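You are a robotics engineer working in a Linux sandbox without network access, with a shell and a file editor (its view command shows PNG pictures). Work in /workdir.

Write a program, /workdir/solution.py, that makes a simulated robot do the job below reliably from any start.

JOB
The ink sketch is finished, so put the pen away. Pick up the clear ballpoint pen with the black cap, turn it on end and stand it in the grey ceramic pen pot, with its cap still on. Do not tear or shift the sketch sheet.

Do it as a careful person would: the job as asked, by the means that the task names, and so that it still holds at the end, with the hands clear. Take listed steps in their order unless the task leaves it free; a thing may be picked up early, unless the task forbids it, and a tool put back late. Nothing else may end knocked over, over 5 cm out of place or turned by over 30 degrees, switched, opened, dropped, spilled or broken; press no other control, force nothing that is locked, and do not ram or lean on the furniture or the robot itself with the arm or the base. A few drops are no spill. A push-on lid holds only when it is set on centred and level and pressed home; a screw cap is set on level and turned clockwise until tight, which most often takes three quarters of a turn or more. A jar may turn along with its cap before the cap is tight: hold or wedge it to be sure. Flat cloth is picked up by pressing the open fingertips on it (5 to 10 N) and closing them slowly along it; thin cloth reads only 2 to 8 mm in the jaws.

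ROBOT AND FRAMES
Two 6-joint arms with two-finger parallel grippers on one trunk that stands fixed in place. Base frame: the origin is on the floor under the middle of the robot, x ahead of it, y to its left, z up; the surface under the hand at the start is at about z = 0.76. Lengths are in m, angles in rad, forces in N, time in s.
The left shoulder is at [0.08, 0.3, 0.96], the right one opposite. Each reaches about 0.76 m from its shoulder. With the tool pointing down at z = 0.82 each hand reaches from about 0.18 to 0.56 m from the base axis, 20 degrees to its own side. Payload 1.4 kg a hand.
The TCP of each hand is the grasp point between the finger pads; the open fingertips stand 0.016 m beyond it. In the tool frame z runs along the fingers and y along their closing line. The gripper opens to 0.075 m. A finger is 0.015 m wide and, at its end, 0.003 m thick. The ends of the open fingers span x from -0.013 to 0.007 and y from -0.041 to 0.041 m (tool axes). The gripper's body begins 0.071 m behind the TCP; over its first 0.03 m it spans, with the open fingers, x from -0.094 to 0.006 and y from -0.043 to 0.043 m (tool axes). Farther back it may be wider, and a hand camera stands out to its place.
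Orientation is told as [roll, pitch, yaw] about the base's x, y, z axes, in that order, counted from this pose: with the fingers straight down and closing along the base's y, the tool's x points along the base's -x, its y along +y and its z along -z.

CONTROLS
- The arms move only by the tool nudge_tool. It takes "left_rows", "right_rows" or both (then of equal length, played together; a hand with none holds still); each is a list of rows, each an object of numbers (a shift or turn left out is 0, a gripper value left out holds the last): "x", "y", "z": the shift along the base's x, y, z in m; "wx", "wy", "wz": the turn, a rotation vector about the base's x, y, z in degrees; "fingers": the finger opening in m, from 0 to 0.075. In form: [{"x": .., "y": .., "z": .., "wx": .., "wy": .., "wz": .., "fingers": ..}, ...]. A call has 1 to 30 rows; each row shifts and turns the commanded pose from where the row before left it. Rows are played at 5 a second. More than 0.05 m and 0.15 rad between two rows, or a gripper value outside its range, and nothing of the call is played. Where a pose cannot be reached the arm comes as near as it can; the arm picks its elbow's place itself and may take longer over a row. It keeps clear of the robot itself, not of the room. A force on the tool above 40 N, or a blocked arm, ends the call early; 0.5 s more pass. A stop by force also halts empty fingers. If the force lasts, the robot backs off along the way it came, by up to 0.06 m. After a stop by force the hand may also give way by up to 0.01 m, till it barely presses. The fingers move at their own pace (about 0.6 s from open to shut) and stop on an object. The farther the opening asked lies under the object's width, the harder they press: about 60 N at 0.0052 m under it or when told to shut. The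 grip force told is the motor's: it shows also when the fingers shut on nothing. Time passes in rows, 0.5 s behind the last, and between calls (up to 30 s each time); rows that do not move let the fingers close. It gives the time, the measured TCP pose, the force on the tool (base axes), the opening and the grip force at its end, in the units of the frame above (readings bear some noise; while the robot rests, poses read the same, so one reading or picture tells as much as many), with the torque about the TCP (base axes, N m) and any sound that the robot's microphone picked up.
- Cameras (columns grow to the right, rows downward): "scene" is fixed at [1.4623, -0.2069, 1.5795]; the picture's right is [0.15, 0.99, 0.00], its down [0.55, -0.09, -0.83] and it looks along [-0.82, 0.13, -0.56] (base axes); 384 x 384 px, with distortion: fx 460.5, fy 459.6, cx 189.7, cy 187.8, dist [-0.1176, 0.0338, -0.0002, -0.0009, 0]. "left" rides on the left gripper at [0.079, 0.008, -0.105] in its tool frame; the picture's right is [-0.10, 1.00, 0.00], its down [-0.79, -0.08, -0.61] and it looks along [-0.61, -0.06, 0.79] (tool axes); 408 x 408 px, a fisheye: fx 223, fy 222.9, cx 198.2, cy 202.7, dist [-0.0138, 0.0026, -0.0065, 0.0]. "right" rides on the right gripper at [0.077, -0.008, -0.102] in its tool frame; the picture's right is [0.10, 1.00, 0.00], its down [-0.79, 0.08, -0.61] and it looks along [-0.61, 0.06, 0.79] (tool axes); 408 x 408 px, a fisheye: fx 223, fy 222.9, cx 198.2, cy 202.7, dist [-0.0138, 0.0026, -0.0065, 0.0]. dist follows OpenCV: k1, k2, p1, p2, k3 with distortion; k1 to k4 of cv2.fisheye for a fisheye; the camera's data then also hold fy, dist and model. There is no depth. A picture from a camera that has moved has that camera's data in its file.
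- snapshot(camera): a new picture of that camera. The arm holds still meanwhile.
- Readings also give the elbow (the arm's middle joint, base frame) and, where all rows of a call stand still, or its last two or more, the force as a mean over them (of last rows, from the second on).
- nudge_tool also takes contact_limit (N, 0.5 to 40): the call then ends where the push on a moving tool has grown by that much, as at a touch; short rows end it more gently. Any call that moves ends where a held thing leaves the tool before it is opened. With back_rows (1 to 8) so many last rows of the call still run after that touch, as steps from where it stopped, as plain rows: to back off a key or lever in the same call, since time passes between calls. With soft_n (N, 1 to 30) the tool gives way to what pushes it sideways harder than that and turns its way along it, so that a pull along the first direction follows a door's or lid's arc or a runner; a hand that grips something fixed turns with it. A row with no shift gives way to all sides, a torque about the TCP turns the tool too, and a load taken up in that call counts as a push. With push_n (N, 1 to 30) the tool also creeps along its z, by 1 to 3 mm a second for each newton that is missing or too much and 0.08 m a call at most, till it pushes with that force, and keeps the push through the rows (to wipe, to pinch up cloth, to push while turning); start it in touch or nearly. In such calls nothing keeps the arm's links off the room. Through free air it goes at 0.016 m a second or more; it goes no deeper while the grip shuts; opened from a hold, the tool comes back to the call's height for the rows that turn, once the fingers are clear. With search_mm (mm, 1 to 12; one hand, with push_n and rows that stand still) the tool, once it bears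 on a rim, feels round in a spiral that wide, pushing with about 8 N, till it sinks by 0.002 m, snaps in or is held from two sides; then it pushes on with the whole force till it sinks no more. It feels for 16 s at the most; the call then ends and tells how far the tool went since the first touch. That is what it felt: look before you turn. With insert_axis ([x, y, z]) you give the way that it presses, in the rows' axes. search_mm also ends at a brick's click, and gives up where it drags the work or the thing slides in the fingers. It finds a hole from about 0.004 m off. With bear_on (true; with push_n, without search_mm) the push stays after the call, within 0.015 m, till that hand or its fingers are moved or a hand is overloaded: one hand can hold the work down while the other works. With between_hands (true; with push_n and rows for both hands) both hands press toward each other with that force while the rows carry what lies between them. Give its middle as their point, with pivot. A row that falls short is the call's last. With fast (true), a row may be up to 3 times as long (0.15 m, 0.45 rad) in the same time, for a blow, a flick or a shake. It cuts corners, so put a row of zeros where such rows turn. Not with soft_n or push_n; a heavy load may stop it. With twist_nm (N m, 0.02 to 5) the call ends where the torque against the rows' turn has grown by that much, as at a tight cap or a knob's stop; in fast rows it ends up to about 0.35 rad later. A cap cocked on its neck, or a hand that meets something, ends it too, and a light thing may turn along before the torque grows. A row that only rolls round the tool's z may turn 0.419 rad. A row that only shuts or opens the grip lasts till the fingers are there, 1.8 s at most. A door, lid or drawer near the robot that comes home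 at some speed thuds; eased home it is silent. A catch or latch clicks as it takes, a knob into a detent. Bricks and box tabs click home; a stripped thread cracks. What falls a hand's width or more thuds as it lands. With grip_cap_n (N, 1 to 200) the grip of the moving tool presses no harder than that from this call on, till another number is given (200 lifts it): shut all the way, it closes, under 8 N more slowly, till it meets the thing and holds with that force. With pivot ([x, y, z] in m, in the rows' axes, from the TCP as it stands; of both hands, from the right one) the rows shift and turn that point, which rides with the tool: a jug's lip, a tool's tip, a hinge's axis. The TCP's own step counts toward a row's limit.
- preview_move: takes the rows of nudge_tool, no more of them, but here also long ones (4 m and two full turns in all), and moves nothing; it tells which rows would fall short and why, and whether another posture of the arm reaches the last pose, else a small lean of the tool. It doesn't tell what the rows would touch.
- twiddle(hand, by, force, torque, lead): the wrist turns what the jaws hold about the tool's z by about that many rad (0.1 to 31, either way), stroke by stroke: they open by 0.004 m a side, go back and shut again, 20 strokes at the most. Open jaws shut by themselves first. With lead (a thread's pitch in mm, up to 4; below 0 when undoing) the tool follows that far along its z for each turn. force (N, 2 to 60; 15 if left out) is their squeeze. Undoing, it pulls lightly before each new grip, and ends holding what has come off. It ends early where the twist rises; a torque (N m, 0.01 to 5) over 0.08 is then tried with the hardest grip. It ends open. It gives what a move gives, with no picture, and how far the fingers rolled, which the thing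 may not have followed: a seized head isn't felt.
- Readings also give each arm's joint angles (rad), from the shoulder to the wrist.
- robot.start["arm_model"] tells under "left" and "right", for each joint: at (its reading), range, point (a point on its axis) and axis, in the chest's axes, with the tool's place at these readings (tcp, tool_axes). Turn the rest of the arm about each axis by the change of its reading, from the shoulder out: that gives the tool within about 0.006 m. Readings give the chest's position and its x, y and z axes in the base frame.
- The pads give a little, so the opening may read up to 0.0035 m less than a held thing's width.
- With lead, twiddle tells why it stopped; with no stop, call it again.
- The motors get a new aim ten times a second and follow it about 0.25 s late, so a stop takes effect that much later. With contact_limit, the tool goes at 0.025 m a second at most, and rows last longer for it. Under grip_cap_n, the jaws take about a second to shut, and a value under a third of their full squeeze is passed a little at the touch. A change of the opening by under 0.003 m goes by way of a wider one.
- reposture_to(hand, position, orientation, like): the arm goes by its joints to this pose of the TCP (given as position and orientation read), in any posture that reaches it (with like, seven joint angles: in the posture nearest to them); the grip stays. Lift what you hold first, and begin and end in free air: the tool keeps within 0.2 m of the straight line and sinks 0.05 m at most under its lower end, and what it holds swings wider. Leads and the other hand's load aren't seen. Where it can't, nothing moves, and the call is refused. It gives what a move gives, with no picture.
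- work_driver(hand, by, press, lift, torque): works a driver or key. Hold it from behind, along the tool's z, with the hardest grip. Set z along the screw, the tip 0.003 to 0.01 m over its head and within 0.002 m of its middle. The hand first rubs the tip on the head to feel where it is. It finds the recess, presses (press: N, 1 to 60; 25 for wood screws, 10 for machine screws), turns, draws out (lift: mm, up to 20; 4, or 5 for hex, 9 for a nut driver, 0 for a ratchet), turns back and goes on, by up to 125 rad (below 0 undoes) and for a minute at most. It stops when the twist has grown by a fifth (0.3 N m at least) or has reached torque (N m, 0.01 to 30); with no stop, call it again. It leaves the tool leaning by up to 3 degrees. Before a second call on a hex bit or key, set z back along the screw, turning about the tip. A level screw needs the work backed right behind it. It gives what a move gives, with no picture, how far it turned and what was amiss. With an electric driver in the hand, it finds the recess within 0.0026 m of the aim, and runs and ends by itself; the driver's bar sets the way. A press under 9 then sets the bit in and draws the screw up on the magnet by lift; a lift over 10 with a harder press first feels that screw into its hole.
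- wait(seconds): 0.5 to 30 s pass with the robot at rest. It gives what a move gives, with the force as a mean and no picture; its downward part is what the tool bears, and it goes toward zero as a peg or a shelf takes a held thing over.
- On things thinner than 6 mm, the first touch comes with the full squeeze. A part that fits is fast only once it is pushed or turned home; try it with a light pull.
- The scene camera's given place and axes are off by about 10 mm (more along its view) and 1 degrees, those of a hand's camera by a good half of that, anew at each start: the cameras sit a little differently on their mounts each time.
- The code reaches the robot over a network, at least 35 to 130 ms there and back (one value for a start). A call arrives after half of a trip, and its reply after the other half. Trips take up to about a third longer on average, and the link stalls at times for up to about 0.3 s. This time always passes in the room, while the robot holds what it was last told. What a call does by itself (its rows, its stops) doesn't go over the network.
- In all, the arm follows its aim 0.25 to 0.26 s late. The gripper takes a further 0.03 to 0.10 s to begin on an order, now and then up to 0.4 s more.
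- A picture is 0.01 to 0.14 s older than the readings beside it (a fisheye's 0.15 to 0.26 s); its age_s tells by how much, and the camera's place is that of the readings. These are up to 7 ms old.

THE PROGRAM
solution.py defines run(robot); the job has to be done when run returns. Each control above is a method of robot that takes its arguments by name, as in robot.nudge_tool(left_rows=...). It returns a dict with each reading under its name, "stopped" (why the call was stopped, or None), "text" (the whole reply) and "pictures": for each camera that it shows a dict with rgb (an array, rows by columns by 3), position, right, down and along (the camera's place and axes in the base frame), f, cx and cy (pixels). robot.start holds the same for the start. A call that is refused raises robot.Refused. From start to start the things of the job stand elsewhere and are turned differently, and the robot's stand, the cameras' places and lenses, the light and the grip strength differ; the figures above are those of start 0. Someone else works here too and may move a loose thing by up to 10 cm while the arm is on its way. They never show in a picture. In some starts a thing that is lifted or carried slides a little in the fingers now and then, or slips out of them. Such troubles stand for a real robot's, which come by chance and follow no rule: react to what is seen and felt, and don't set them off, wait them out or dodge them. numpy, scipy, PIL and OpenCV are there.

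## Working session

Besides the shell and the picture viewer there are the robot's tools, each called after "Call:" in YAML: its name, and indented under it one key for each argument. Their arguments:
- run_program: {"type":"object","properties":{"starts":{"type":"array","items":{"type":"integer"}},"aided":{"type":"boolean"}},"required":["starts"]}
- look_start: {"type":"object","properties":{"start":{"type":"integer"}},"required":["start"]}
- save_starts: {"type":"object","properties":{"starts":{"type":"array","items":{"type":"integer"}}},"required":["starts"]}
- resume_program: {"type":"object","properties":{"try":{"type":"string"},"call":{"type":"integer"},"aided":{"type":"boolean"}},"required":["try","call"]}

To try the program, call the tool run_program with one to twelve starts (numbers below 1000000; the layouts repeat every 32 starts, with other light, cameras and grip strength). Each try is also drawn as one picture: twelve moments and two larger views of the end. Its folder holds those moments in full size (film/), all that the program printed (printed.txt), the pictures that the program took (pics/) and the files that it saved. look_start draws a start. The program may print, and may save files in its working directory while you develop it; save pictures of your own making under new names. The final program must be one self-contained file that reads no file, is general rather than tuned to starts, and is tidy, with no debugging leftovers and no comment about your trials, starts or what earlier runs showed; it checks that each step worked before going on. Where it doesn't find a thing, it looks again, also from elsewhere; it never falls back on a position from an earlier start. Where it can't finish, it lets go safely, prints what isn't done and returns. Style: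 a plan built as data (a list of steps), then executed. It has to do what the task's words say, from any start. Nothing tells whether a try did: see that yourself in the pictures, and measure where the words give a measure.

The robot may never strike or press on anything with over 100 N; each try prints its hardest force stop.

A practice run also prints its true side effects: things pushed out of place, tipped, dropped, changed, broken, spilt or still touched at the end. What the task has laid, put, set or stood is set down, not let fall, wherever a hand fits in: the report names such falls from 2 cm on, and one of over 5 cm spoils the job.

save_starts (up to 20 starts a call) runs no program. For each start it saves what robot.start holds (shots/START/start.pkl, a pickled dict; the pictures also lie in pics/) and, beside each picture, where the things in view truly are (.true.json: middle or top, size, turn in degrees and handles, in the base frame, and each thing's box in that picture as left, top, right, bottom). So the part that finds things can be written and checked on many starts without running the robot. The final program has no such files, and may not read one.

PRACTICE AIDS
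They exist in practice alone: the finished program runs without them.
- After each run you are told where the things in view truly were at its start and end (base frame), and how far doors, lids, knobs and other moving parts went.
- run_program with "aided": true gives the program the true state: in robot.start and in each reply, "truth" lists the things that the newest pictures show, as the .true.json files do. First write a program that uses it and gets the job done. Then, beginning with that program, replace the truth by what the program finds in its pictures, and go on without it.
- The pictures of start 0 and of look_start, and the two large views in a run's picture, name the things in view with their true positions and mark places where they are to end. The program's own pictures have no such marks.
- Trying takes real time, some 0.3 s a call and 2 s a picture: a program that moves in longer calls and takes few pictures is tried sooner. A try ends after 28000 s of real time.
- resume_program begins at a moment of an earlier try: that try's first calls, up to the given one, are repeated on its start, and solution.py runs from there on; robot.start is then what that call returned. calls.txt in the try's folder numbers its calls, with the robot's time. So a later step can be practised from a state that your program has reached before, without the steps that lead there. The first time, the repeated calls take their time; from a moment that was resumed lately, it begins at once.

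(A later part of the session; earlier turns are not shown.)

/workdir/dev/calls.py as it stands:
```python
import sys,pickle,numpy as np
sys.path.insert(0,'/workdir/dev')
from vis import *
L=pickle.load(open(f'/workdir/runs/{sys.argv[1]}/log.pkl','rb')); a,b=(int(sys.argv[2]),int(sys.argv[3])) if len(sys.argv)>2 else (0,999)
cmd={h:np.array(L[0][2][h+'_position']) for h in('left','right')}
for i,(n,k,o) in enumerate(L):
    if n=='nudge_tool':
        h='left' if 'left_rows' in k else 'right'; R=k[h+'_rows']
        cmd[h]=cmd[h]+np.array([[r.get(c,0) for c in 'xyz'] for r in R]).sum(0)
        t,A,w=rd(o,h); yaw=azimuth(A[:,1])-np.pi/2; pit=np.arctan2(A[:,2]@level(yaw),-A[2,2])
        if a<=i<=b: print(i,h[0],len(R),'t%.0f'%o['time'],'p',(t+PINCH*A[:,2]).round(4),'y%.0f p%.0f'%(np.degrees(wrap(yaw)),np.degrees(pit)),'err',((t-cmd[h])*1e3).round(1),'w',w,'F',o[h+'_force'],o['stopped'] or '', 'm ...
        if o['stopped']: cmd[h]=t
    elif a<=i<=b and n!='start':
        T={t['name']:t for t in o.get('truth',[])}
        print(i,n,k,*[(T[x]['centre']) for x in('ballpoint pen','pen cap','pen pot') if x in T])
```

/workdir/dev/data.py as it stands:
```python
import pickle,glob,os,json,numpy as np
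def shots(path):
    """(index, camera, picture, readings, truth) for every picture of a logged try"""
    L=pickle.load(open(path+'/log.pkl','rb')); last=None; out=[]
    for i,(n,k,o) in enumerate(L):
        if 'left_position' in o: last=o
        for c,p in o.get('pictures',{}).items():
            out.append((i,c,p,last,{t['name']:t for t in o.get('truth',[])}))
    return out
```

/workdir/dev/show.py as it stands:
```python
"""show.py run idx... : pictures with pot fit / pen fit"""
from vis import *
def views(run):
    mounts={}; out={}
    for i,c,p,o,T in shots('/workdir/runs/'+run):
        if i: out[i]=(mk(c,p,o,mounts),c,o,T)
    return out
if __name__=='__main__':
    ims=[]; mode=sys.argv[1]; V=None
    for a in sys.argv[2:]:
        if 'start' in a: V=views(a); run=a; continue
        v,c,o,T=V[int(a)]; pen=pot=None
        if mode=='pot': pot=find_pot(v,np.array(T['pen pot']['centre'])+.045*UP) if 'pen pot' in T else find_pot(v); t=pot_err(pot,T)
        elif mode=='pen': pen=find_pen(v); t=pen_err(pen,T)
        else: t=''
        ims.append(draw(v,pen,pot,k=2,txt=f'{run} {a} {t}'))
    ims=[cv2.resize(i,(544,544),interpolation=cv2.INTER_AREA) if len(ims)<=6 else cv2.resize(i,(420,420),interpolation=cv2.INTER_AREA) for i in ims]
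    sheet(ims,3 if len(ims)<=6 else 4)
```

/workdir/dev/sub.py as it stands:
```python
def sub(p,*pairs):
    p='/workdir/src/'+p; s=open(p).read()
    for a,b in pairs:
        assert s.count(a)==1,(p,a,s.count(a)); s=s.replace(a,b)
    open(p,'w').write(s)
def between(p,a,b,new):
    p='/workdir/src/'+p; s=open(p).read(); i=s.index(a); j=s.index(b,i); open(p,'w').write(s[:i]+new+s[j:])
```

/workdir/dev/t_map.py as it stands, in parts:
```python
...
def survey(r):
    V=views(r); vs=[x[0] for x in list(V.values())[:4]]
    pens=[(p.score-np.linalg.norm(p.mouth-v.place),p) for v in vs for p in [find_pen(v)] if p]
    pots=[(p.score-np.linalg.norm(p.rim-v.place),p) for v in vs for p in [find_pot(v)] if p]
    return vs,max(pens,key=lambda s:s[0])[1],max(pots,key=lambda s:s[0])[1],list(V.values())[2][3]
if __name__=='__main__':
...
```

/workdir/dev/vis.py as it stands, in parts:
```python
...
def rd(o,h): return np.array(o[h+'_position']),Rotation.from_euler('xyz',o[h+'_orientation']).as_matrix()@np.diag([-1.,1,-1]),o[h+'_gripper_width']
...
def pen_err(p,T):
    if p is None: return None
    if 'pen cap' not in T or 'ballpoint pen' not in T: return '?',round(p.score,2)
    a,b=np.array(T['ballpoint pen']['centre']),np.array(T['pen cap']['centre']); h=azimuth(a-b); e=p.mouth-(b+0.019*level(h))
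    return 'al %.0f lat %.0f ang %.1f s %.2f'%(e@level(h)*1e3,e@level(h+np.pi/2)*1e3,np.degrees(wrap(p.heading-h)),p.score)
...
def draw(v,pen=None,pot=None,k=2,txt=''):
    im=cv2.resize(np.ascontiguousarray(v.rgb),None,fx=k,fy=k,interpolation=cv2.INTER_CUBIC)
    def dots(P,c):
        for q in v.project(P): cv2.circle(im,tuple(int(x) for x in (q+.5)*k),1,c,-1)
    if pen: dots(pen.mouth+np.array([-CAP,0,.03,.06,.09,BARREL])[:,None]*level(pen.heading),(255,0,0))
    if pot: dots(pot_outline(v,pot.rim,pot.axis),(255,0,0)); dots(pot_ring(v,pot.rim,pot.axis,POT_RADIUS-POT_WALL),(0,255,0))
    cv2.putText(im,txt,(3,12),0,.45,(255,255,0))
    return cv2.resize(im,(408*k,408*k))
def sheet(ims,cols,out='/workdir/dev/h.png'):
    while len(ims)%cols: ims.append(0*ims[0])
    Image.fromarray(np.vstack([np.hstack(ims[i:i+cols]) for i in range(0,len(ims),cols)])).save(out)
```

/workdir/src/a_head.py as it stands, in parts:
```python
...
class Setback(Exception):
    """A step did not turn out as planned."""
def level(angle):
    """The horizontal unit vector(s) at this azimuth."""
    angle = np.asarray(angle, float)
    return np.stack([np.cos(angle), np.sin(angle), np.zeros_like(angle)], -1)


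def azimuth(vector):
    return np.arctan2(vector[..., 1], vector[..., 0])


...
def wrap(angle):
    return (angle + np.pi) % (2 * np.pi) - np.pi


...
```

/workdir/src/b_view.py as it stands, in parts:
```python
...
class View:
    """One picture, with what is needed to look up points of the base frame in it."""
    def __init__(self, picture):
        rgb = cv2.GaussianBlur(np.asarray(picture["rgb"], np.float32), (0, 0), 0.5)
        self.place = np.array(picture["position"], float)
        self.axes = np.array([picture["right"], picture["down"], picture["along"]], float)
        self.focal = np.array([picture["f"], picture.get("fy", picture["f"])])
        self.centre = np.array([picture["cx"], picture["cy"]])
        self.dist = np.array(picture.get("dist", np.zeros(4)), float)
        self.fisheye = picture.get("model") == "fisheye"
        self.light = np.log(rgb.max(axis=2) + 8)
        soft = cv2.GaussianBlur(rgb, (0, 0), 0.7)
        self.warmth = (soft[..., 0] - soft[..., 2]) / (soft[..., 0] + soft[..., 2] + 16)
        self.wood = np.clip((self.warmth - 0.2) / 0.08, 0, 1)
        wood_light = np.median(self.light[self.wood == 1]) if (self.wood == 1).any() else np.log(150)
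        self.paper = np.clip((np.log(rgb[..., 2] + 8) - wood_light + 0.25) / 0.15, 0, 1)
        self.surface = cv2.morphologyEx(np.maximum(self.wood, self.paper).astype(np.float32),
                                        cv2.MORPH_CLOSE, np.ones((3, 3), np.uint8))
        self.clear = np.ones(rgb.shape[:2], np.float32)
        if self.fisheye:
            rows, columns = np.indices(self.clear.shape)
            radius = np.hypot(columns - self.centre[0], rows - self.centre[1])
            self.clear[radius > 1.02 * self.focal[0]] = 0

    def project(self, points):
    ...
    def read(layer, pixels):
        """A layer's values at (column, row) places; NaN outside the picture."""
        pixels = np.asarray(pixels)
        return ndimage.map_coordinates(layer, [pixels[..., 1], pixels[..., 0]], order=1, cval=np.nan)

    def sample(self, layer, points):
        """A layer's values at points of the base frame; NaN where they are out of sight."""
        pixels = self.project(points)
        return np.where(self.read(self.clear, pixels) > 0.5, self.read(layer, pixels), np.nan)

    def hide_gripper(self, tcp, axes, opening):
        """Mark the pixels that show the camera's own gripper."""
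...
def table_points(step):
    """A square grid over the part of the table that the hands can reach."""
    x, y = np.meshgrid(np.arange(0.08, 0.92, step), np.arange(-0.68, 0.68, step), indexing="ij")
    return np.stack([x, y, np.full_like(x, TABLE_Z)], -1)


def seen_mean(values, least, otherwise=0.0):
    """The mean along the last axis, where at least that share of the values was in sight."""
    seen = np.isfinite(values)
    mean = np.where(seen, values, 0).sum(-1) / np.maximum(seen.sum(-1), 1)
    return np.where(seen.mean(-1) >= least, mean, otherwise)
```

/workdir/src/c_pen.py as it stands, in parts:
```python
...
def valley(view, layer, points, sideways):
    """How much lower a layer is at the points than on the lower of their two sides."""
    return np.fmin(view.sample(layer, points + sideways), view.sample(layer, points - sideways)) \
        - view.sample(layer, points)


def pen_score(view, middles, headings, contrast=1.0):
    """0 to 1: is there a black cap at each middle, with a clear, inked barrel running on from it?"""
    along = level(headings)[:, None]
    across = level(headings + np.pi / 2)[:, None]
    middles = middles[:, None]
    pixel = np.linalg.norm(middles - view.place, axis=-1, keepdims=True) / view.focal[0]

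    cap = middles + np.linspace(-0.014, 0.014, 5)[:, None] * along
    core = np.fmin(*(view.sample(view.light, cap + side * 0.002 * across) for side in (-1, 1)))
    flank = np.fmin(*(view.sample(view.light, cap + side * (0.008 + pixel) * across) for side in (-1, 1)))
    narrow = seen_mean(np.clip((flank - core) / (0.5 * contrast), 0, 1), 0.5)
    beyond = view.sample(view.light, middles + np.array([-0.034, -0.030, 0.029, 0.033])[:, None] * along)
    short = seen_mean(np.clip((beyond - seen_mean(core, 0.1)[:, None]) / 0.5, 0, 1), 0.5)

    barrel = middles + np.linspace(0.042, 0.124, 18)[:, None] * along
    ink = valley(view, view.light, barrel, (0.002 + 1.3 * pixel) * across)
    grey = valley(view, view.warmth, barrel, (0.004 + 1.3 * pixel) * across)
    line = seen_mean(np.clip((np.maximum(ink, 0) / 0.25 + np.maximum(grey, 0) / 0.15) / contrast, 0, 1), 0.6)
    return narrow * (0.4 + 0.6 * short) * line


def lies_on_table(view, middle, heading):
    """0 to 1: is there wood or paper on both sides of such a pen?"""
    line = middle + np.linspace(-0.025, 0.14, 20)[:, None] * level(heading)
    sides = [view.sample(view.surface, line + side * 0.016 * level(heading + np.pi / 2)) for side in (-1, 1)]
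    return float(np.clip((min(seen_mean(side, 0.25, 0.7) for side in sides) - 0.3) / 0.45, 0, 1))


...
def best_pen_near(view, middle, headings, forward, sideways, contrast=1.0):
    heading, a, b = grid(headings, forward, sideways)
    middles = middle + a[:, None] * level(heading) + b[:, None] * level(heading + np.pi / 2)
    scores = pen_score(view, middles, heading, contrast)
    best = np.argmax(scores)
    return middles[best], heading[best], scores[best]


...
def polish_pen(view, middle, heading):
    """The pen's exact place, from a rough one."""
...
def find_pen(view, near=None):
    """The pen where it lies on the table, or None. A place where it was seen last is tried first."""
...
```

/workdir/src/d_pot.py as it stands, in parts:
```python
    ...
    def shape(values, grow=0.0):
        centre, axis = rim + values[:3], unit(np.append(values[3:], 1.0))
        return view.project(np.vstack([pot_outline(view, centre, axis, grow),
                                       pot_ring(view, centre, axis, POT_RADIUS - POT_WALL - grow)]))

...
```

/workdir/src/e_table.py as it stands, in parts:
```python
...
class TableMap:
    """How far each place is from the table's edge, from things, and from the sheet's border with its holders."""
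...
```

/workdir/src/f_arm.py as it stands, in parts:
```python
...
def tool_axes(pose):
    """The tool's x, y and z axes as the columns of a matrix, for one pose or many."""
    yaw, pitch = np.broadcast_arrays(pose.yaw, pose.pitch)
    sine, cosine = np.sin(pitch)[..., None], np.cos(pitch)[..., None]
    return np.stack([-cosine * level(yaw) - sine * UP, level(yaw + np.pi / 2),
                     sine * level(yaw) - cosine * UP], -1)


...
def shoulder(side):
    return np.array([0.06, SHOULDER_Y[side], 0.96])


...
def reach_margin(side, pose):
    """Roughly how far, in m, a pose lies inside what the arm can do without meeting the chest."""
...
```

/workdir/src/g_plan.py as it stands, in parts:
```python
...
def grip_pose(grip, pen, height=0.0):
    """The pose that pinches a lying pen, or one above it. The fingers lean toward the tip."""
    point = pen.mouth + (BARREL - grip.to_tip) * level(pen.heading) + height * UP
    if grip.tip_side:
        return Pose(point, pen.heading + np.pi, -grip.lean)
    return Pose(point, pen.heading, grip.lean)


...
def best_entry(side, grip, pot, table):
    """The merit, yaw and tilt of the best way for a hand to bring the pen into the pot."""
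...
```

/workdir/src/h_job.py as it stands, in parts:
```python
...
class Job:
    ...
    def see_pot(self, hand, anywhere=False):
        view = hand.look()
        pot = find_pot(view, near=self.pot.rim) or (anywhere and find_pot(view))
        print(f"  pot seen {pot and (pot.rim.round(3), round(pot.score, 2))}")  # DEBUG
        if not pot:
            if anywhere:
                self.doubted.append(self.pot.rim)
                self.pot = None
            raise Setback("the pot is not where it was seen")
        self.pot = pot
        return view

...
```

View /workdir/dev/m0.png

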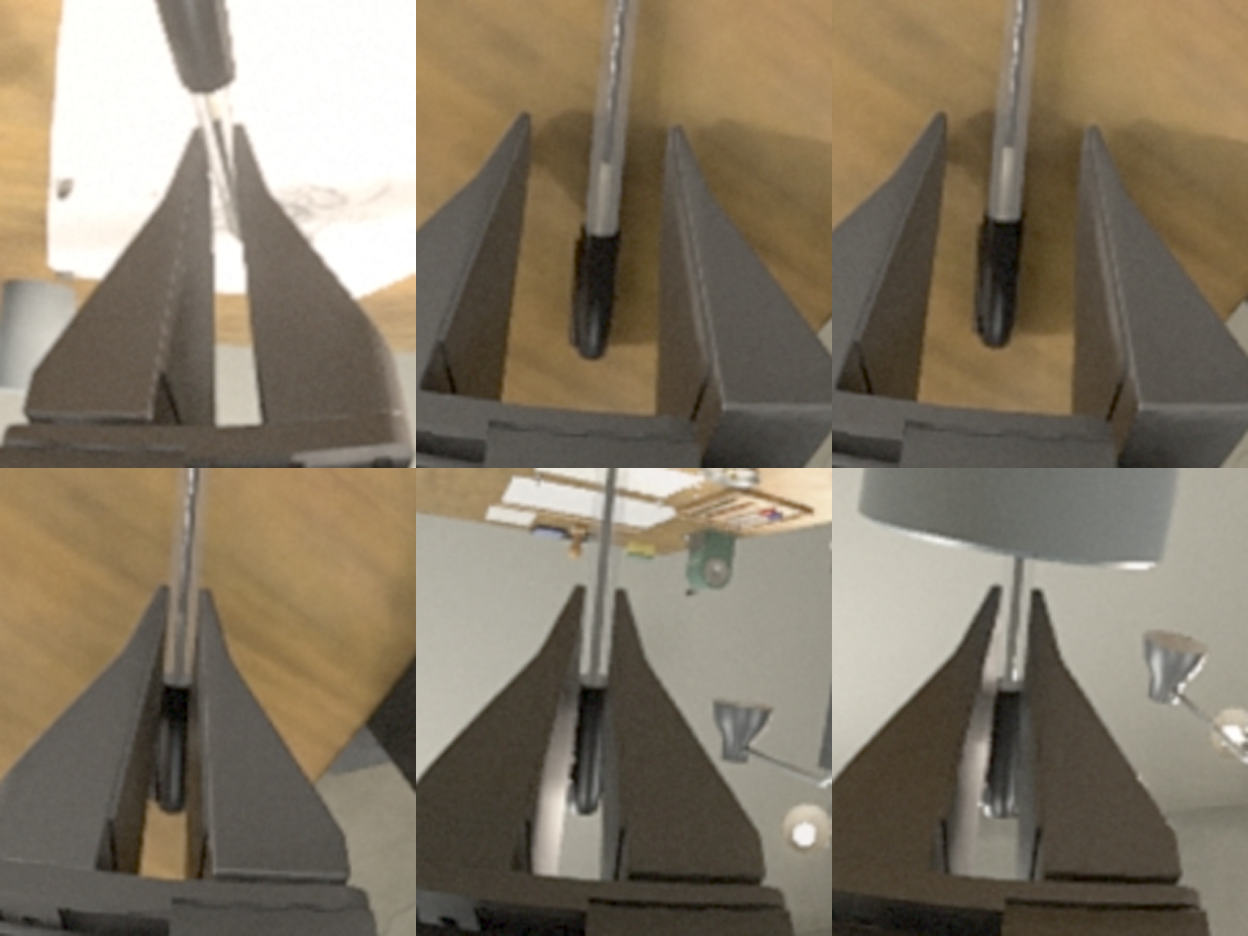

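```bash
cd /workdir/dev; head -12 ../runs/012_start3/notes.txt; python - <<'E'
from t_map import *
for r in ('012_start3','012_start14'):
    vs,pen,pot,T=survey(r); print(pen,pot)
    table=TableMap([vs[:2],vs[2:]],pen,{'left':[],'right':[]})
    a,b=np.array(T['ballpoint pen']['centre']),np.array(T['pen cap']['centre']); h=azimuth(a-b); true=Pen(b+0.019*level(h),h,1); print(true)
    for p in (pen,true):
      for side in ('left','right'):
        print(side,[(g.to_tip,g.tip_side,round(np.degrees(g.lean)),round(float(reach_margin(side,grip_pose(g,p))),3),round(float(reach_margin(side,grip_pose(g,p,HOVER))),3)) for g in CARRYING_GRIPS if reach_margin(side,grip_pose(g,p))>-0.012])
    print([best_entry('right',g,pot,table) for g in STANDING_GRIPS])
E
for r in 012_start3 012_start14 011_start8; do python calls.py $r 30 46 | awk '{print $NF}' | tr '\n' ' '; echo; done
```

```text
[12] pick: left hand
[12]    {'grip': Grip(to_tip=0.1, tip_side=False, lean=np.float64(0.5235987755982988))}
[15]   pen seen [0.548 0.129 0.765] -68 s 0.99 off [ 5.  9. 74.]
[19]   pen seen [0.548 0.129 0.765] -69 s 1.00 off [ 3.  0. 38.]
[23]   pen seen [0.549 0.127 0.765] -71 s 0.97 off [-0.  2. 21.]
[36]   table error 4.5
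[37]   pen seen [0.547 0.131 0.765] -70 s 0.96 off [ 3. -3.  4.]
[43]   pen seen [0.548 0.132 0.765] -70 s 0.93 off [-1. -1.  5.]
[46] lay: left hand
[46]    {'place': Pen(mouth=array([0.4  , 0.008, 0.765]), heading=np.float64(-1.0471975511965976), score=1.0)}
[62]   lay error 7.0
[65] pick: right hand
Pen(mouth=array([0.8873, 0.1691, 0.765 ]), heading=np.float64(-0.13089969389957545), score=0.8622891204525726) Pot(rim=array([ 0.5404, -0.3901,  0.8636]), axis=array([-0.0497, -0.0128,  0.9987]), score=0.9999580209905451)
Pen(mouth=array([0.5414, 0.1395, 0.766 ]), heading=np.float64(-1.1695675277900475), score=1)
left []
right []
left [(0.09, False, 10, 0.001, -0.012), (0.09, False, 20, 0.032, 0.018), (0.09, False, 30, 0.061, 0.048), (0.065, False, 20, 0.015, 0.002), (0.065, False, 30, 0.046, 0.033), (0.04, False, 20, -0.002, -0.015), (0.04, False, 30, 0.03, 0.018)]
right []
[(np.float64(-0.8342888918332232), np.float64(-0.185512922217136), np.float64(0.0)), (np.float64(-0.9430900338996038), np.float64(-0.360045847416569), np.float64(0.0))]
Pen(mouth=array([0.5925, 0.1465, 0.765 ]), heading=np.float64(-1.3002702927357745), score=0.6079924376822116) Pot(rim=array([ 0.4816, -0.2757,  0.8505]), axis=array([-0.0072, -0.0129,  0.9999]), score=0.9813532148088727)
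Pen(mouth=array([0.5414, 0.1395, 0.766 ]), heading=np.float64(-1.1695675277900475), score=1)
left [(0.09, False, 30, 0.008, -0.004), (0.09, True, 10, -0.001, -0.006), (0.09, True, 20, 0.003, 0.003), (0.09, True, 30, 0.004, 0.004), (0.065, False, 30, -0.004, -0.016), (0.065, True, 10, -0.007, -0.017), (0.065, True, 20, -0.003, -0.003), (0.065, True, 30, -0.001, -0.001), (0.04, True, 20, -0.008, -0.008), (0.04, True, 30, -0.007, -0.007)]
right []
left [(0.09, False, 10, 0.001, -0.012), (0.09, False, 20, 0.032, 0.018), (0.09, False, 30, 0.061, 0.048), (0.065, False, 20, 0.015, 0.002), (0.065, False, 30, 0.046, 0.033), (0.04, False, 20, -0.002, -0.015), (0.04, False, 30, 0.03, 0.018)]
right []
[(np.float64(-0.7194524624374172), np.float64(0.23207333561921373), np.float64(0.0)), (np.float64(-1.0535004146439686), np.float64(0.5811391860180796), np.float64(0.0))]
m0.058 m0.058 m0.058 m0.058 m0.058 m0.058 m0.058 0.805] m0.061 m0.060 m0.058 m0.057 m0.059 0.805] m0.059 m0.057 0.805] 
m0.061 m0.062 m0.062 m0.062 m0.062 m0.062 m0.062 0.805] m0.065 m0.062 m0.062 m0.064 m0.064 m0.064 0.805] m0.063 m0.062 
m0.053 m0.053 m0.053 m0.053 m0.053 m0.053 0.805] m0.055 m0.055 m0.053 m0.054 m0.055 0.805] m0.057 m0.052 0.805] m0.079 
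```

```bash
cd /workdir/dev; python - <<'E'
from sub import *
sub('h_job.py',("""            self.pot = None
            raise Setback("no way""","""            self.doubted += [self.pen.mouth, self.pot.rim]
            self.pot = None
            raise Setback("no way"""))
s=open('t_map.py').read().replace("vs=[x[0] for x in list(V.values())[:4]]","first=int(open(f'/workdir/runs/{r}/notes.txt').read()[1:].split(']')[0]); vs=[x[0] for i,x in V.items() if i<=first]")
s=s.replace("    return vs,max","    if os.environ.get('TR'): print(r,[(round(t,2),p.mouth[:2].round(2)) for t,p in pens],[round(t,2) for t,p in pots])\n    return vs,max")
open('t_map.py','w').write(s)
E
TR=1 python - <<'E' | sed 's/np.float64//g; s/array//g'
from t_map import *
for f in sorted(glob.glob('/workdir/runs/01[12]*/log.pkl'))+sorted(glob.glob('/workdir/runs/009*/log.pkl')): survey(f.split('/')[-2])
E
python t_map.py 012_start20 009_start5 012_start7 012_start3 012_start14 012_start16
```

```text
011_start10 [((0.11), ([0.55, 0.19])), ((0.17), ([ 0.33, -0.1 ])), ((0.39), ([0.54, 0.19]))] [(0.63), (0.62), (0.32)]
011_start11 [((0.36), ([0.52, 0.15])), ((0.28), ([0.51, 0.16])), ((0.52), ([0.5 , 0.14])), ((0.49), ([0.48, 0.15]))] [(0.58), (0.56), (0.31), (0.23)]
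011_start12 [((0.36), ([0.48, 0.22])), ((0.3), ([0.44, 0.19])), ((0.56), ([0.44, 0.19]))] [(0.61), (0.61), (0.39), (0.31)]
011_start7 [((0.43), ([0.46, 0.16])), ((0.37), ([0.46, 0.14])), ((0.58), ([0.51, 0.19]))] [(0.65), (0.62), (0.21)]
011_start8 [((0.24), ([0.5 , 0.15])), ((0.33), ([0.54, 0.19]))] [(0.53), (0.52), (0.32), (0.24)]
011_start9 [((0.14), ([0.48, 0.1 ])), ((0.57), ([0.49, 0.14])), ((0.49), ([0.48, 0.14]))] [(0.63), (0.59), (0.22)]
012_start13 [((0.37), ([0.5 , 0.19])), ((0.45), ([0.52, 0.18]))] [(0.65), (0.62), (0.17)]
012_start14 [((-0.01), ([0.59, 0.15])), ((0.3), ([0.56, 0.13]))] [(0.6), (0.61), (0.35), (0.28), (0.46), (0.45)]
012_start15 [((0.32), ([0.53, 0.19])), ((0.59), ([0.49, 0.18])), ((0.53), ([0.49, 0.18]))] [(0.64), (0.63), (0.37)]
012_start16 [((0.41), ([0.43, 0.19])), ((0.44), ([0.42, 0.16])), ((0.26), ([0.45, 0.19])), ((0.56), ([0.44, 0.19]))] [(0.6), (0.59), (0.35), (0.25)]
012_start17 [((0.19), ([0.5 , 0.16])), ((0.54), ([0.49, 0.19]))] [(0.63), (0.62), (0.4), (0.31)]
012_start18 [((0.29), ([0.52, 0.16])), ((0.48), ([0.53, 0.13]))] [(0.64), (0.63), (0.32)]
012_start19 [((0.35), ([0.47, 0.24])), ((0.4), ([0.43, 0.19])), ((0.57), ([0.42, 0.18]))] [(0.59), (0.58), (0.29), (0.25)]
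012_start20 [((0.62), ([0.19, 0.39]))] [(0.51), (0.55), (0.56), (0.48)]
012_start3 [((0.16), ([0.89, 0.17])), ((0.27), ([0.55, 0.14]))] [(0.6), (0.56), (0.15), (0.29)]
012_start7 [((0.42), ([0.46, 0.16])), ((0.33), ([0.46, 0.14])), ((0.58), ([0.51, 0.19]))] [(0.65), (0.62), (0.22)]
009_start0 [((0.34), ([0.44, 0.1 ])), ((0.52), ([0.52, 0.17]))] [(0.5), (0.49), (0.21), (0.13)]
009_start2 [((0.24), ([0.51, 0.15])), ((0.51), ([0.55, 0.19]))] [(0.47), (0.46), (0.15)]
009_start4 [((0.04), ([0.48, 0.23])), ((0.1), ([0.47, 0.22])), ((0.33), ([0.44, 0.19])), ((0.55), ([0.44, 0.2 ]))] [(0.63), (0.59), (0.16)]
009_start5 [((0.63), ([0.21, 0.42]))] [(0.52), (0.55), (0.54), (0.46)]
009_start6 [((0.53), ([0.54, 0.19]))] [(0.5), (0.49), (0.22), (0.12)]
009_start7 [((0.43), ([0.46, 0.16])), ((0.36), ([0.46, 0.14])), ((0.58), ([0.51, 0.19]))] [(0.65), (0.62), (0.21)]
012_start20 [('l', 0.04, False, -10), ('l', 0.09, True, 20)] (array([0.368, 0.28 ]), 130, 'clear 0.059', 'reach', [0.03, 0.081])
009_start5 [('l', 0.04, False, 0), ('l', 0.09, True, 20)] (array([0.432, 0.104]), 40, 'clear 0.057', 'reach', [0.048, 0.029])
012_start7 [('l', 0.09, False, 30), ('r', 0.09, True, 20)] (array([ 0.368, -0.024]), -80, 'clear 0.032', 'reach', [0.13, 0.053])
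012_start3 [('l', 0.09, False, 30), ('r', 0.09, True, 20)] (array([0.4  , 0.008]), -60, 'clear 0.036', 'reach', [0.135, 0.049])
012_start14 [('l', 0.09, False, 30), ('r', 0.09, True, 20)] (array([ 0.432, -0.024]), -70, 'clear 0.039', 'reach', [0.086, 0.038])
012_start16 [('l', 0.09, False, 20), ('r', 0.09, True, 20)] (array([ 0.336, -0.024]), -90, 'clear 0.040', 'reach', [0.111, 0.051])
```

View /workdir/dev/h.png

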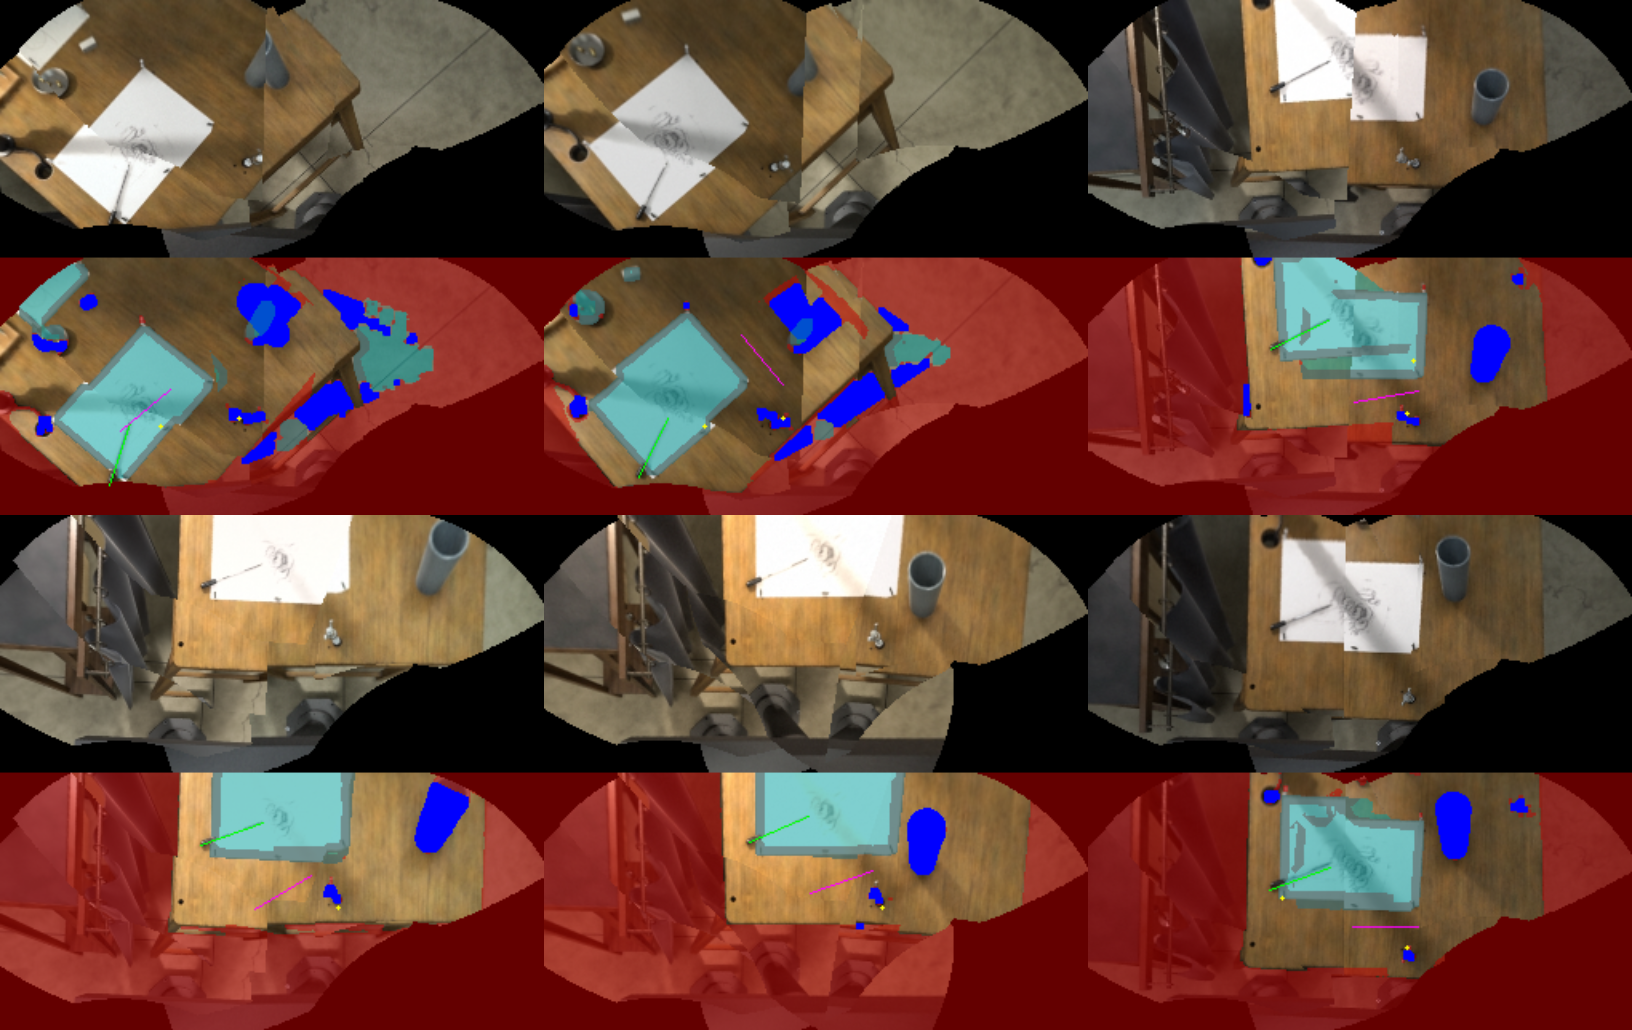

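```bash
cd /workdir/dev; cat > t_weak.py <<'E'
from show import *
def parts(view,pen):
    middles=(pen.mouth-CAP/2*level(pen.heading))[None]; headings=np.array([pen.heading])
    along = level(headings)[:, None]; across = level(headings + np.pi / 2)[:, None]; middles = middles[:, None]
    pixel = np.linalg.norm(middles - view.place, axis=-1, keepdims=True) / view.focal[0]
    barrel = middles + np.linspace(0.042, 0.124, 18)[:, None] * along
    ink = valley(view, view.light, barrel, (0.002 + 1.3 * pixel) * across)
    return ink[0].round(2), np.exp(view.sample(view.light,barrel+0.008*across))[0].mean().round()-8
ims=[]
for a in sys.argv[1:]:
    if 'start' in a: V=views(a); run=a; continue
    v,c,o,T=list(V.values())[int(a)]
    if 'pen cap' not in T: continue
    p,q=np.array(T['ballpoint pen']['centre']),np.array(T['pen cap']['centre']); h=azimuth(p-q)
    m,hh,s=best_pen_near(v,q*[1,1,0]+[0,0,PEN_AXIS_Z],h+np.radians(np.arange(-12,12.1,1.5)),np.arange(-.05,.051,.008),np.arange(-.05,.051,.002)); pen=polish_pen(v,m,hh)
    print(run,a,pen_err(pen,T),'table %.2f'%lies_on_table(v,m,hh),*parts(v,pen),pen_err(find_pen(v),T))
    u=v.project(pen.mouth+.04*level(pen.heading)).astype(int); im=np.pad(v.rgb,((80,80),(80,80),(0,0)))[u[1]+10:u[1]+150,u[0]+10:u[0]+150]
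    ims.append(cv2.resize(np.ascontiguousarray(im),(400,400),interpolation=cv2.INTER_CUBIC))
sheet(ims,4)
E
python t_weak.py 012_start14 2 3 4 5 012_start3 2 3 4 011_start8 2 3 011_start10 2 3 012_start13 2
```

```text
012_start14 2 al 7 lat 21 ang -0.2 s 0.49 table 1.00 [0.14 0.16 0.11 0.12 0.1  0.07 0.1  0.17 0.18 0.16 0.12 0.08 0.08 0.08 0.13 0.16 0.14 0.1 ] 255.0 None
012_start14 3 al -19 lat -43 ang 8.0 s 0.00 table 0.89 [-0.    0.    0.   -0.   -0.   -0.   -0.   -0.01  0.   -0.   -0.   -0.    0.    0.    0.    0.   -0.    0.  ] nan None
012_start14 4 al 10 lat 14 ang 0.5 s 0.27 table 1.00 [ 0.21  0.13  0.01 -0.    0.    0.    0.01 -0.    0.01 -0.    0.01 -0.    0.02  0.14  0.15  0.16  0.15  0.19] 255.0 None
012_start14 5 al 17 lat 18 ang 0.2 s 0.70 table 1.00 [0.18 0.24 0.24 0.21 0.18 0.18 0.16 0.17 0.15 0.15 0.17 0.15 0.18 0.18 0.18 0.14 0.16 0.13] 255.0 al 17 lat 17 ang 0.3 s 0.71
012_start3 2 al -8 lat 4 ang -3.5 s 0.54 table 1.00 [0.1  0.1  0.18 0.14 0.08 0.06 0.13 0.21 0.13 0.07 0.11 0.28 0.21 0.11 0.08 0.1  0.19 0.23] 255.0 al 108 lat 330 ang 59.5 s 0.86
012_start3 3 al 37 lat -15 ang -2.3 s 0.03 table 1.00 [ 0.09  0.12  0.17  0.12  0.15  0.13  0.11  0.13  0.17  0.25  0.07  0.   -0.   -0.   -0.01 -0.04 -0.06  0.09] 253.0 None
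012_start3 4 al 5 lat 10 ang -2.5 s 0.59 table 1.00 [ 0.27  0.31  0.24  0.06  0.    0.05  0.05 -0.    0.01  0.04  0.01  0.24  0.22  0.25  0.26  0.35  0.26  0.26] 255.0 al 5 lat 10 ang -2.5 s 0.60
011_start8 2 al -3 lat 2 ang 1.7 s 0.77 table 1.00 [0.14 0.18 0.21 0.31 0.38 0.31 0.27 0.21 0.17 0.2  0.21 0.13 0.12 0.14 0.12 0.17 0.18 0.27] 253.0 al -3 lat 2 ang 1.8 s 0.77
011_start8 3 al -7 lat -48 ang -13.5 s 0.02 table 1.00 [  nan   nan   nan   nan -0.12 -0.15 -0.14 -0.08 -0.04 -0.01 -0.01 -0.01 -0.01 -0.01 -0.01 -0.   -0.   -0.01] nan None
011_start10 2 al 2 lat 1 ang -3.0 s 0.81 table 1.00 [0.31 0.26 0.17 0.22 0.23 0.16 0.16 0.23 0.22 0.18 0.16 0.25 0.22 0.17 0.15 0.18 0.23 0.21] 245.0 al 2 lat 1 ang -2.7 s 0.83
011_start10 3 al -34 lat -42 ang -10.5 s 0.00 table 1.00 [  nan   nan   nan   nan   nan   nan   nan   nan   nan   nan   nan   nan   nan  0.    0.01 -0.   -0.    0.  ] nan None
012_start13 2 al 19 lat 19 ang 0.5 s 0.88 table 1.00 [0.21 0.22 0.19 0.23 0.22 0.29 0.28 0.26 0.3  0.22 0.25 0.2  0.21 0.23 0.2  0.19 0.22 0.18] 255.0 al 20 lat 19 ang 0.5 s 0.87
```

View /workdir/dev/h.png

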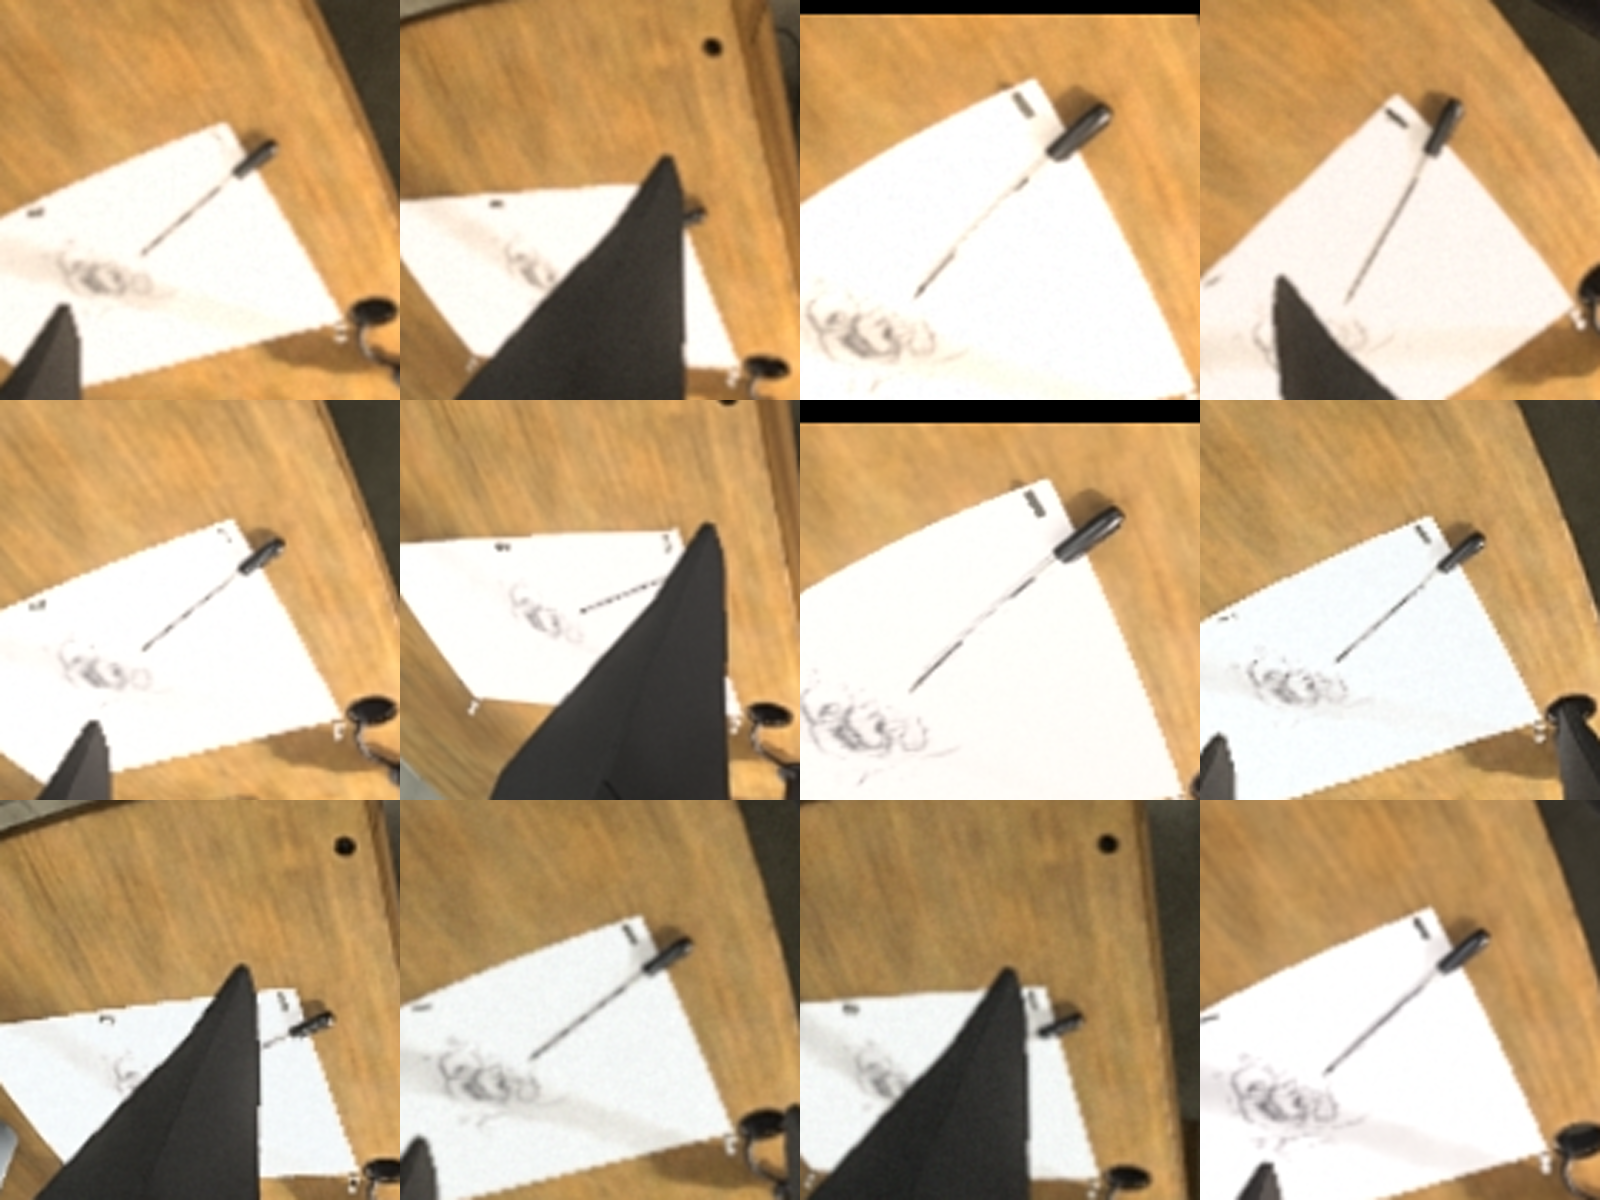

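```bash
cd /workdir/dev; python - <<'E'
from sub import *
sub('b_view.py',("""        self.paper = np.clip((np.log(rgb[..., 2] + 8) - wood_light + 0.25) / 0.15, 0, 1)
""","""        self.blue = np.log(rgb[..., 2] + 8)
        self.paper = np.clip((self.blue - wood_light + 0.25) / 0.15, 0, 1)
"""))
sub('c_pen.py',("""    line = seen_mean(np.clip((np.maximum(ink, 0) / 0.25 + np.maximum(grey, 0) / 0.15) / contrast, 0, 1), 0.6)
""","""    on_paper = valley(view, view.blue, barrel, (0.003 + 1.3 * pixel) * across) * view.sample(view.paper, barrel)
    shows = np.maximum(np.maximum(ink, 0) / 0.25 + np.maximum(grey, 0) / 0.15, on_paper / 0.1)
    line = seen_mean(np.clip(shows / contrast, 0, 1), 0.6)
"""))
E
cat > t_pens.py <<'E'
from show import *
from multiprocessing import Pool
def one(run):
    V=views(run); first=int(open(f'/workdir/runs/{run}/notes.txt').read()[1:].split(']')[0]); out=[]; close=[]
    for i,(v,c,o,T) in V.items():
        if c=='scene': continue
        if i<=first:
            p=find_pen(v); e=None
            if p:
                T0=next(x[3] for x in V.values() if 'pen cap' in x[3]); d=np.linalg.norm(p.mouth-T0['pen cap']['centre'])
            out.append('-' if p is None else ('%.2f'%p.score if d<0.11 else 'FALSE%.2f@%s'%(p.score,p.mouth[:2].round(2))))
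        elif rd(o,c)[2]>0.02 and 'pen cap' in T and 'ballpoint pen' in T and T['ballpoint pen']['tilt']>80:
            a,b=np.array(T['ballpoint pen']['centre']),np.array(T['pen cap']['centre']); h=azimuth(a-b)
            p=find_pen(v,Pen((b+0.019*level(h))*[1,1,0]+[0,0,PEN_AXIS_Z],h,1)); close.append((p.score,abs(np.degrees(wrap(p.heading-h)))) if p else (0,0))
    return run+' '+' '.join(out)+' | close min %.2f ang %.0f'%(min(c[0] for c in close),max(c[1] for c in close))
if __name__=='__main__':
    runs=[f.split('/')[-2] for pat in sys.argv[1:] for f in sorted(glob.glob(f'/workdir/runs/{pat}*/log.pkl'))]
    for r in Pool(4).map(one,runs): print(r)
E
nproc; python t_pens.py 009 011 012
cat > t_cover.py <<'E'
from vis import *
d=pickle.load(open('/workdir/shots/0/start.pkl','rb'))
P=table_points(0.008); ims=[]; tot=np.zeros(P.shape[:2])
def view_at(side,pose):
    pic=dict(d['pictures'][side]); t,A,w=rd(d,side); B=tool_axes(pose); tcp=pose.point-PINCH*B[:,2]; R=B@A.T
    pic['position']=tcp+R@(np.array(pic['position'])-t)
    for k in('right','down','along'): pic[k]=R@np.array(pic[k])
    v=View(pic); v.hide_gripper(tcp,B,0.075); return v
for k,(side,pose) in enumerate(VIEWPOINTS):
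    v=view_at(side,pose); off=P-v.place
    seen=np.isfinite(v.sample(v.light,P))&(np.linalg.norm(off,axis=-1)<0.5); seen=ndimage.binary_erosion(seen,iterations=4)
    tot+=seen; print(k,side,pose.point,'reach %.3f'%reach_margin(side,pose))
    if k==3: usual=tot.copy()
for t in(usual,tot):
    im=cv2.applyColorMap((np.clip(t,0,4)*63).astype(np.uint8),cv2.COLORMAP_VIRIDIS)[...,::-1].copy()
    for s in SHOULDER_Y: im[np.abs(np.linalg.norm((P-shoulder(s))[...,:2],axis=-1)-0.56)<0.004]=(255,0,0)
    im[(P[...,0]<0.165)&(np.abs(P[...,1])<0.41)]=128
    im[(np.abs((P[...,0]+.05)%.1-.05)<.004)&(np.abs((P[...,1]+.05)%.1-.05)<.004)]=255
    ims.append(cv2.resize(im[::-1,::-1],None,fx=4,fy=4,interpolation=0))
sheet(ims,2)
E
python t_cover.py
```

```text
2
009_start0 FALSE0.95@[0.44 0.1 ] - 1.00 - | close min 1.00 ang 7
009_start2 1.00 - 1.00 - | close min 0.98 ang 4
009_start4 0.87 0.98 0.82 1.00 | close min 0.96 ang 3
009_start5 - 0.62 - 1.00 | close min 0.99 ang 4
009_start6 0.97 0.99 1.00 - | close min 1.00 ang 2
009_start7 1.00 1.00 1.00 - | close min 0.00 ang 5
011_start10 0.99 1.00 1.00 - | close min 0.97 ang 2
011_start11 1.00 1.00 1.00 1.00 | close min 0.99 ang 1
011_start12 1.00 - 0.98 1.00 | close min 1.00 ang 1
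011_start7 1.00 1.00 1.00 - | close min 0.65 ang 5
011_start8 1.00 - 1.00 - | close min 1.00 ang 5
011_start9 1.00 0.97 1.00 1.00 | close min 0.98 ang 4
012_start13 1.00 - 1.00 - | close min 0.91 ang 4
012_start14 0.99 0.98 0.99 - 0.70 1.00 | close min 0.94 ang 3
012_start15 0.99 - 1.00 1.00 | close min 1.00 ang 3
012_start16 1.00 1.00 0.81 1.00 | close min 0.99 ang 2
012_start17 1.00 - 0.95 - | close min 0.98 ang 1
012_start18 1.00 - 1.00 - | close min 1.00 ang 3
012_start19 1.00 - 0.97 1.00 | close min 0.98 ang 2
012_start20 - 0.94 - 1.00 | close min 0.64 ang 131
012_start3 0.97 0.92 0.96 - 0.83 | close min 0.93 ang 3
012_start7 1.00 1.00 1.00 - | close min 0.57 ang 5
0 right [ 0.38 -0.25  1.05] reach 0.059
1 right [ 0.34 -0.12  1.03] reach 0.016
2 left [0.38 0.22 1.03] reach 0.043
3 left [0.3  0.32 1.01] reach 0.017
4 left [0.52 0.14 1.  ] reach 0.045
5 left [0.36 0.08 0.99] reach 0.024
6 left [0.42 0.36 1.02] reach 0.065
7 right [ 0.52 -0.14  1.  ] reach 0.045
8 right [ 0.3  -0.32  1.01] reach 0.017
9 right [ 0.52 -0.32  1.03] reach 0.067
```

View /workdir/dev/h.png

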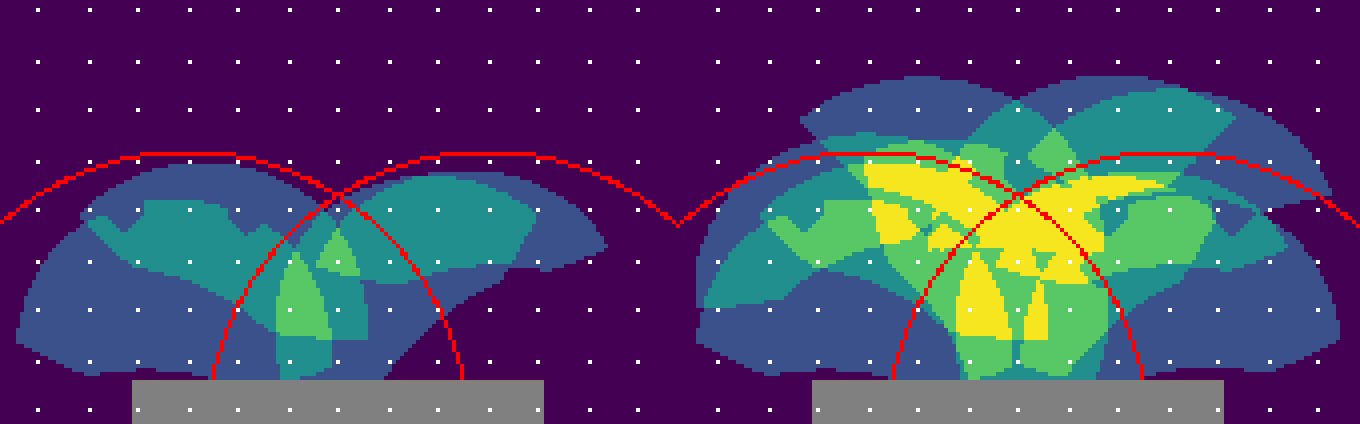

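```bash
cd /workdir/dev; cat > t_close.py <<'E'
from show import *
def parts(view,pen,contrast=1):
    middles=(pen.mouth-CAP/2*level(pen.heading))[None]; headings=np.array([pen.heading])
    src=inspect_src.replace("return narrow * (0.4 + 0.6 * short) * line","return narrow,short,line"); g=dict(globals()); exec(src,g)
    return np.round(g['pen_score'](view,middles,headings),2).ravel()
s=open('/workdir/src/c_pen.py').read(); inspect_src=s[s.index('def pen_score'):s.index('def lies_on_table')]
ims=[]
for run in sys.argv[2:]:
    V=views(run); first=int(open(f'/workdir/runs/{run}/notes.txt').read()[1:].split(']')[0])
    for i,(v,c,o,T) in V.items():
        if i>first and c!='scene' and rd(o,c)[2]>0.02 and 'pen cap' in T and 'ballpoint pen' in T and T['ballpoint pen']['tilt']>80:
            a,b=np.array(T['ballpoint pen']['centre']),np.array(T['pen cap']['centre']); h=azimuth(a-b)
            near=Pen((b+0.019*level(h))*[1,1,0]+[0,0,PEN_AXIS_Z],h,1); p=find_pen(v,near)
            if p is None or p.score<float(sys.argv[1]):
                print(run,i,pen_err(p,T),p and parts(v,p)); v.rgb=(255*(v.rgb/255.)**.6).astype(np.uint8); ims.append(cv2.resize(draw(v,p,txt=f'{run} {i}'),(540,540),interpolation=cv2.INTER_AREA))
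sheet(ims[:6],3)
E
python t_close.py 0.8 012_start7 012_start20 011_start7; grep "pen seen" ../runs/012_start7/notes.txt
```

```text
012_start7 78 al 18 lat 1 ang -0.3 s 0.57 [0.57 1.   1.  ]
012_start7 90 al 17 lat -0 ang 2.0 s 0.80 [1.  1.  0.8]
012_start7 98 al 12 lat 2 ang -0.2 s 0.73 [0.73 1.   1.  ]
012_start20 114 al 265 lat 18 ang -130.6 s 0.64 [0.91 0.53 0.99]
011_start7 68 al 11 lat -8 ang 4.5 s 0.65 [0.9  1.   0.72]
[13]   pen seen [0.491 0.178 0.765] -62 s 1.00 off [18.  9. 73.]
[17]   pen seen [0.491 0.177 0.765] -63 s 1.00 off [ 3.  2. 37.]
[21]   pen seen [0.493 0.177 0.765] -65 s 1.00 off [-1.  1. 20.]
[34]   pen seen [0.49  0.18  0.765] -63 s 1.00 off [ 2. -3.  4.]
[42]   pen seen [0.49  0.181 0.765] -63 s 1.00 off [-1. -2.  5.]
[70]   pen seen [ 0.379 -0.034  0.765] -84 s 1.00 off [-2.  3. 71.]
[74]   pen seen [ 0.382 -0.032  0.765] -85 s 0.94 off [-2.  0. 36.]
[78]   pen seen [ 0.383 -0.03   0.765] -85 s 0.56 off [-1. -1. 20.]
[90]   pen seen [ 0.382 -0.034  0.765] -83 s 0.85 off [0. 3. 7.]
[98]   pen seen [ 0.384 -0.028  0.765] -84 s 0.78 off [-2. -5.  7.]
```

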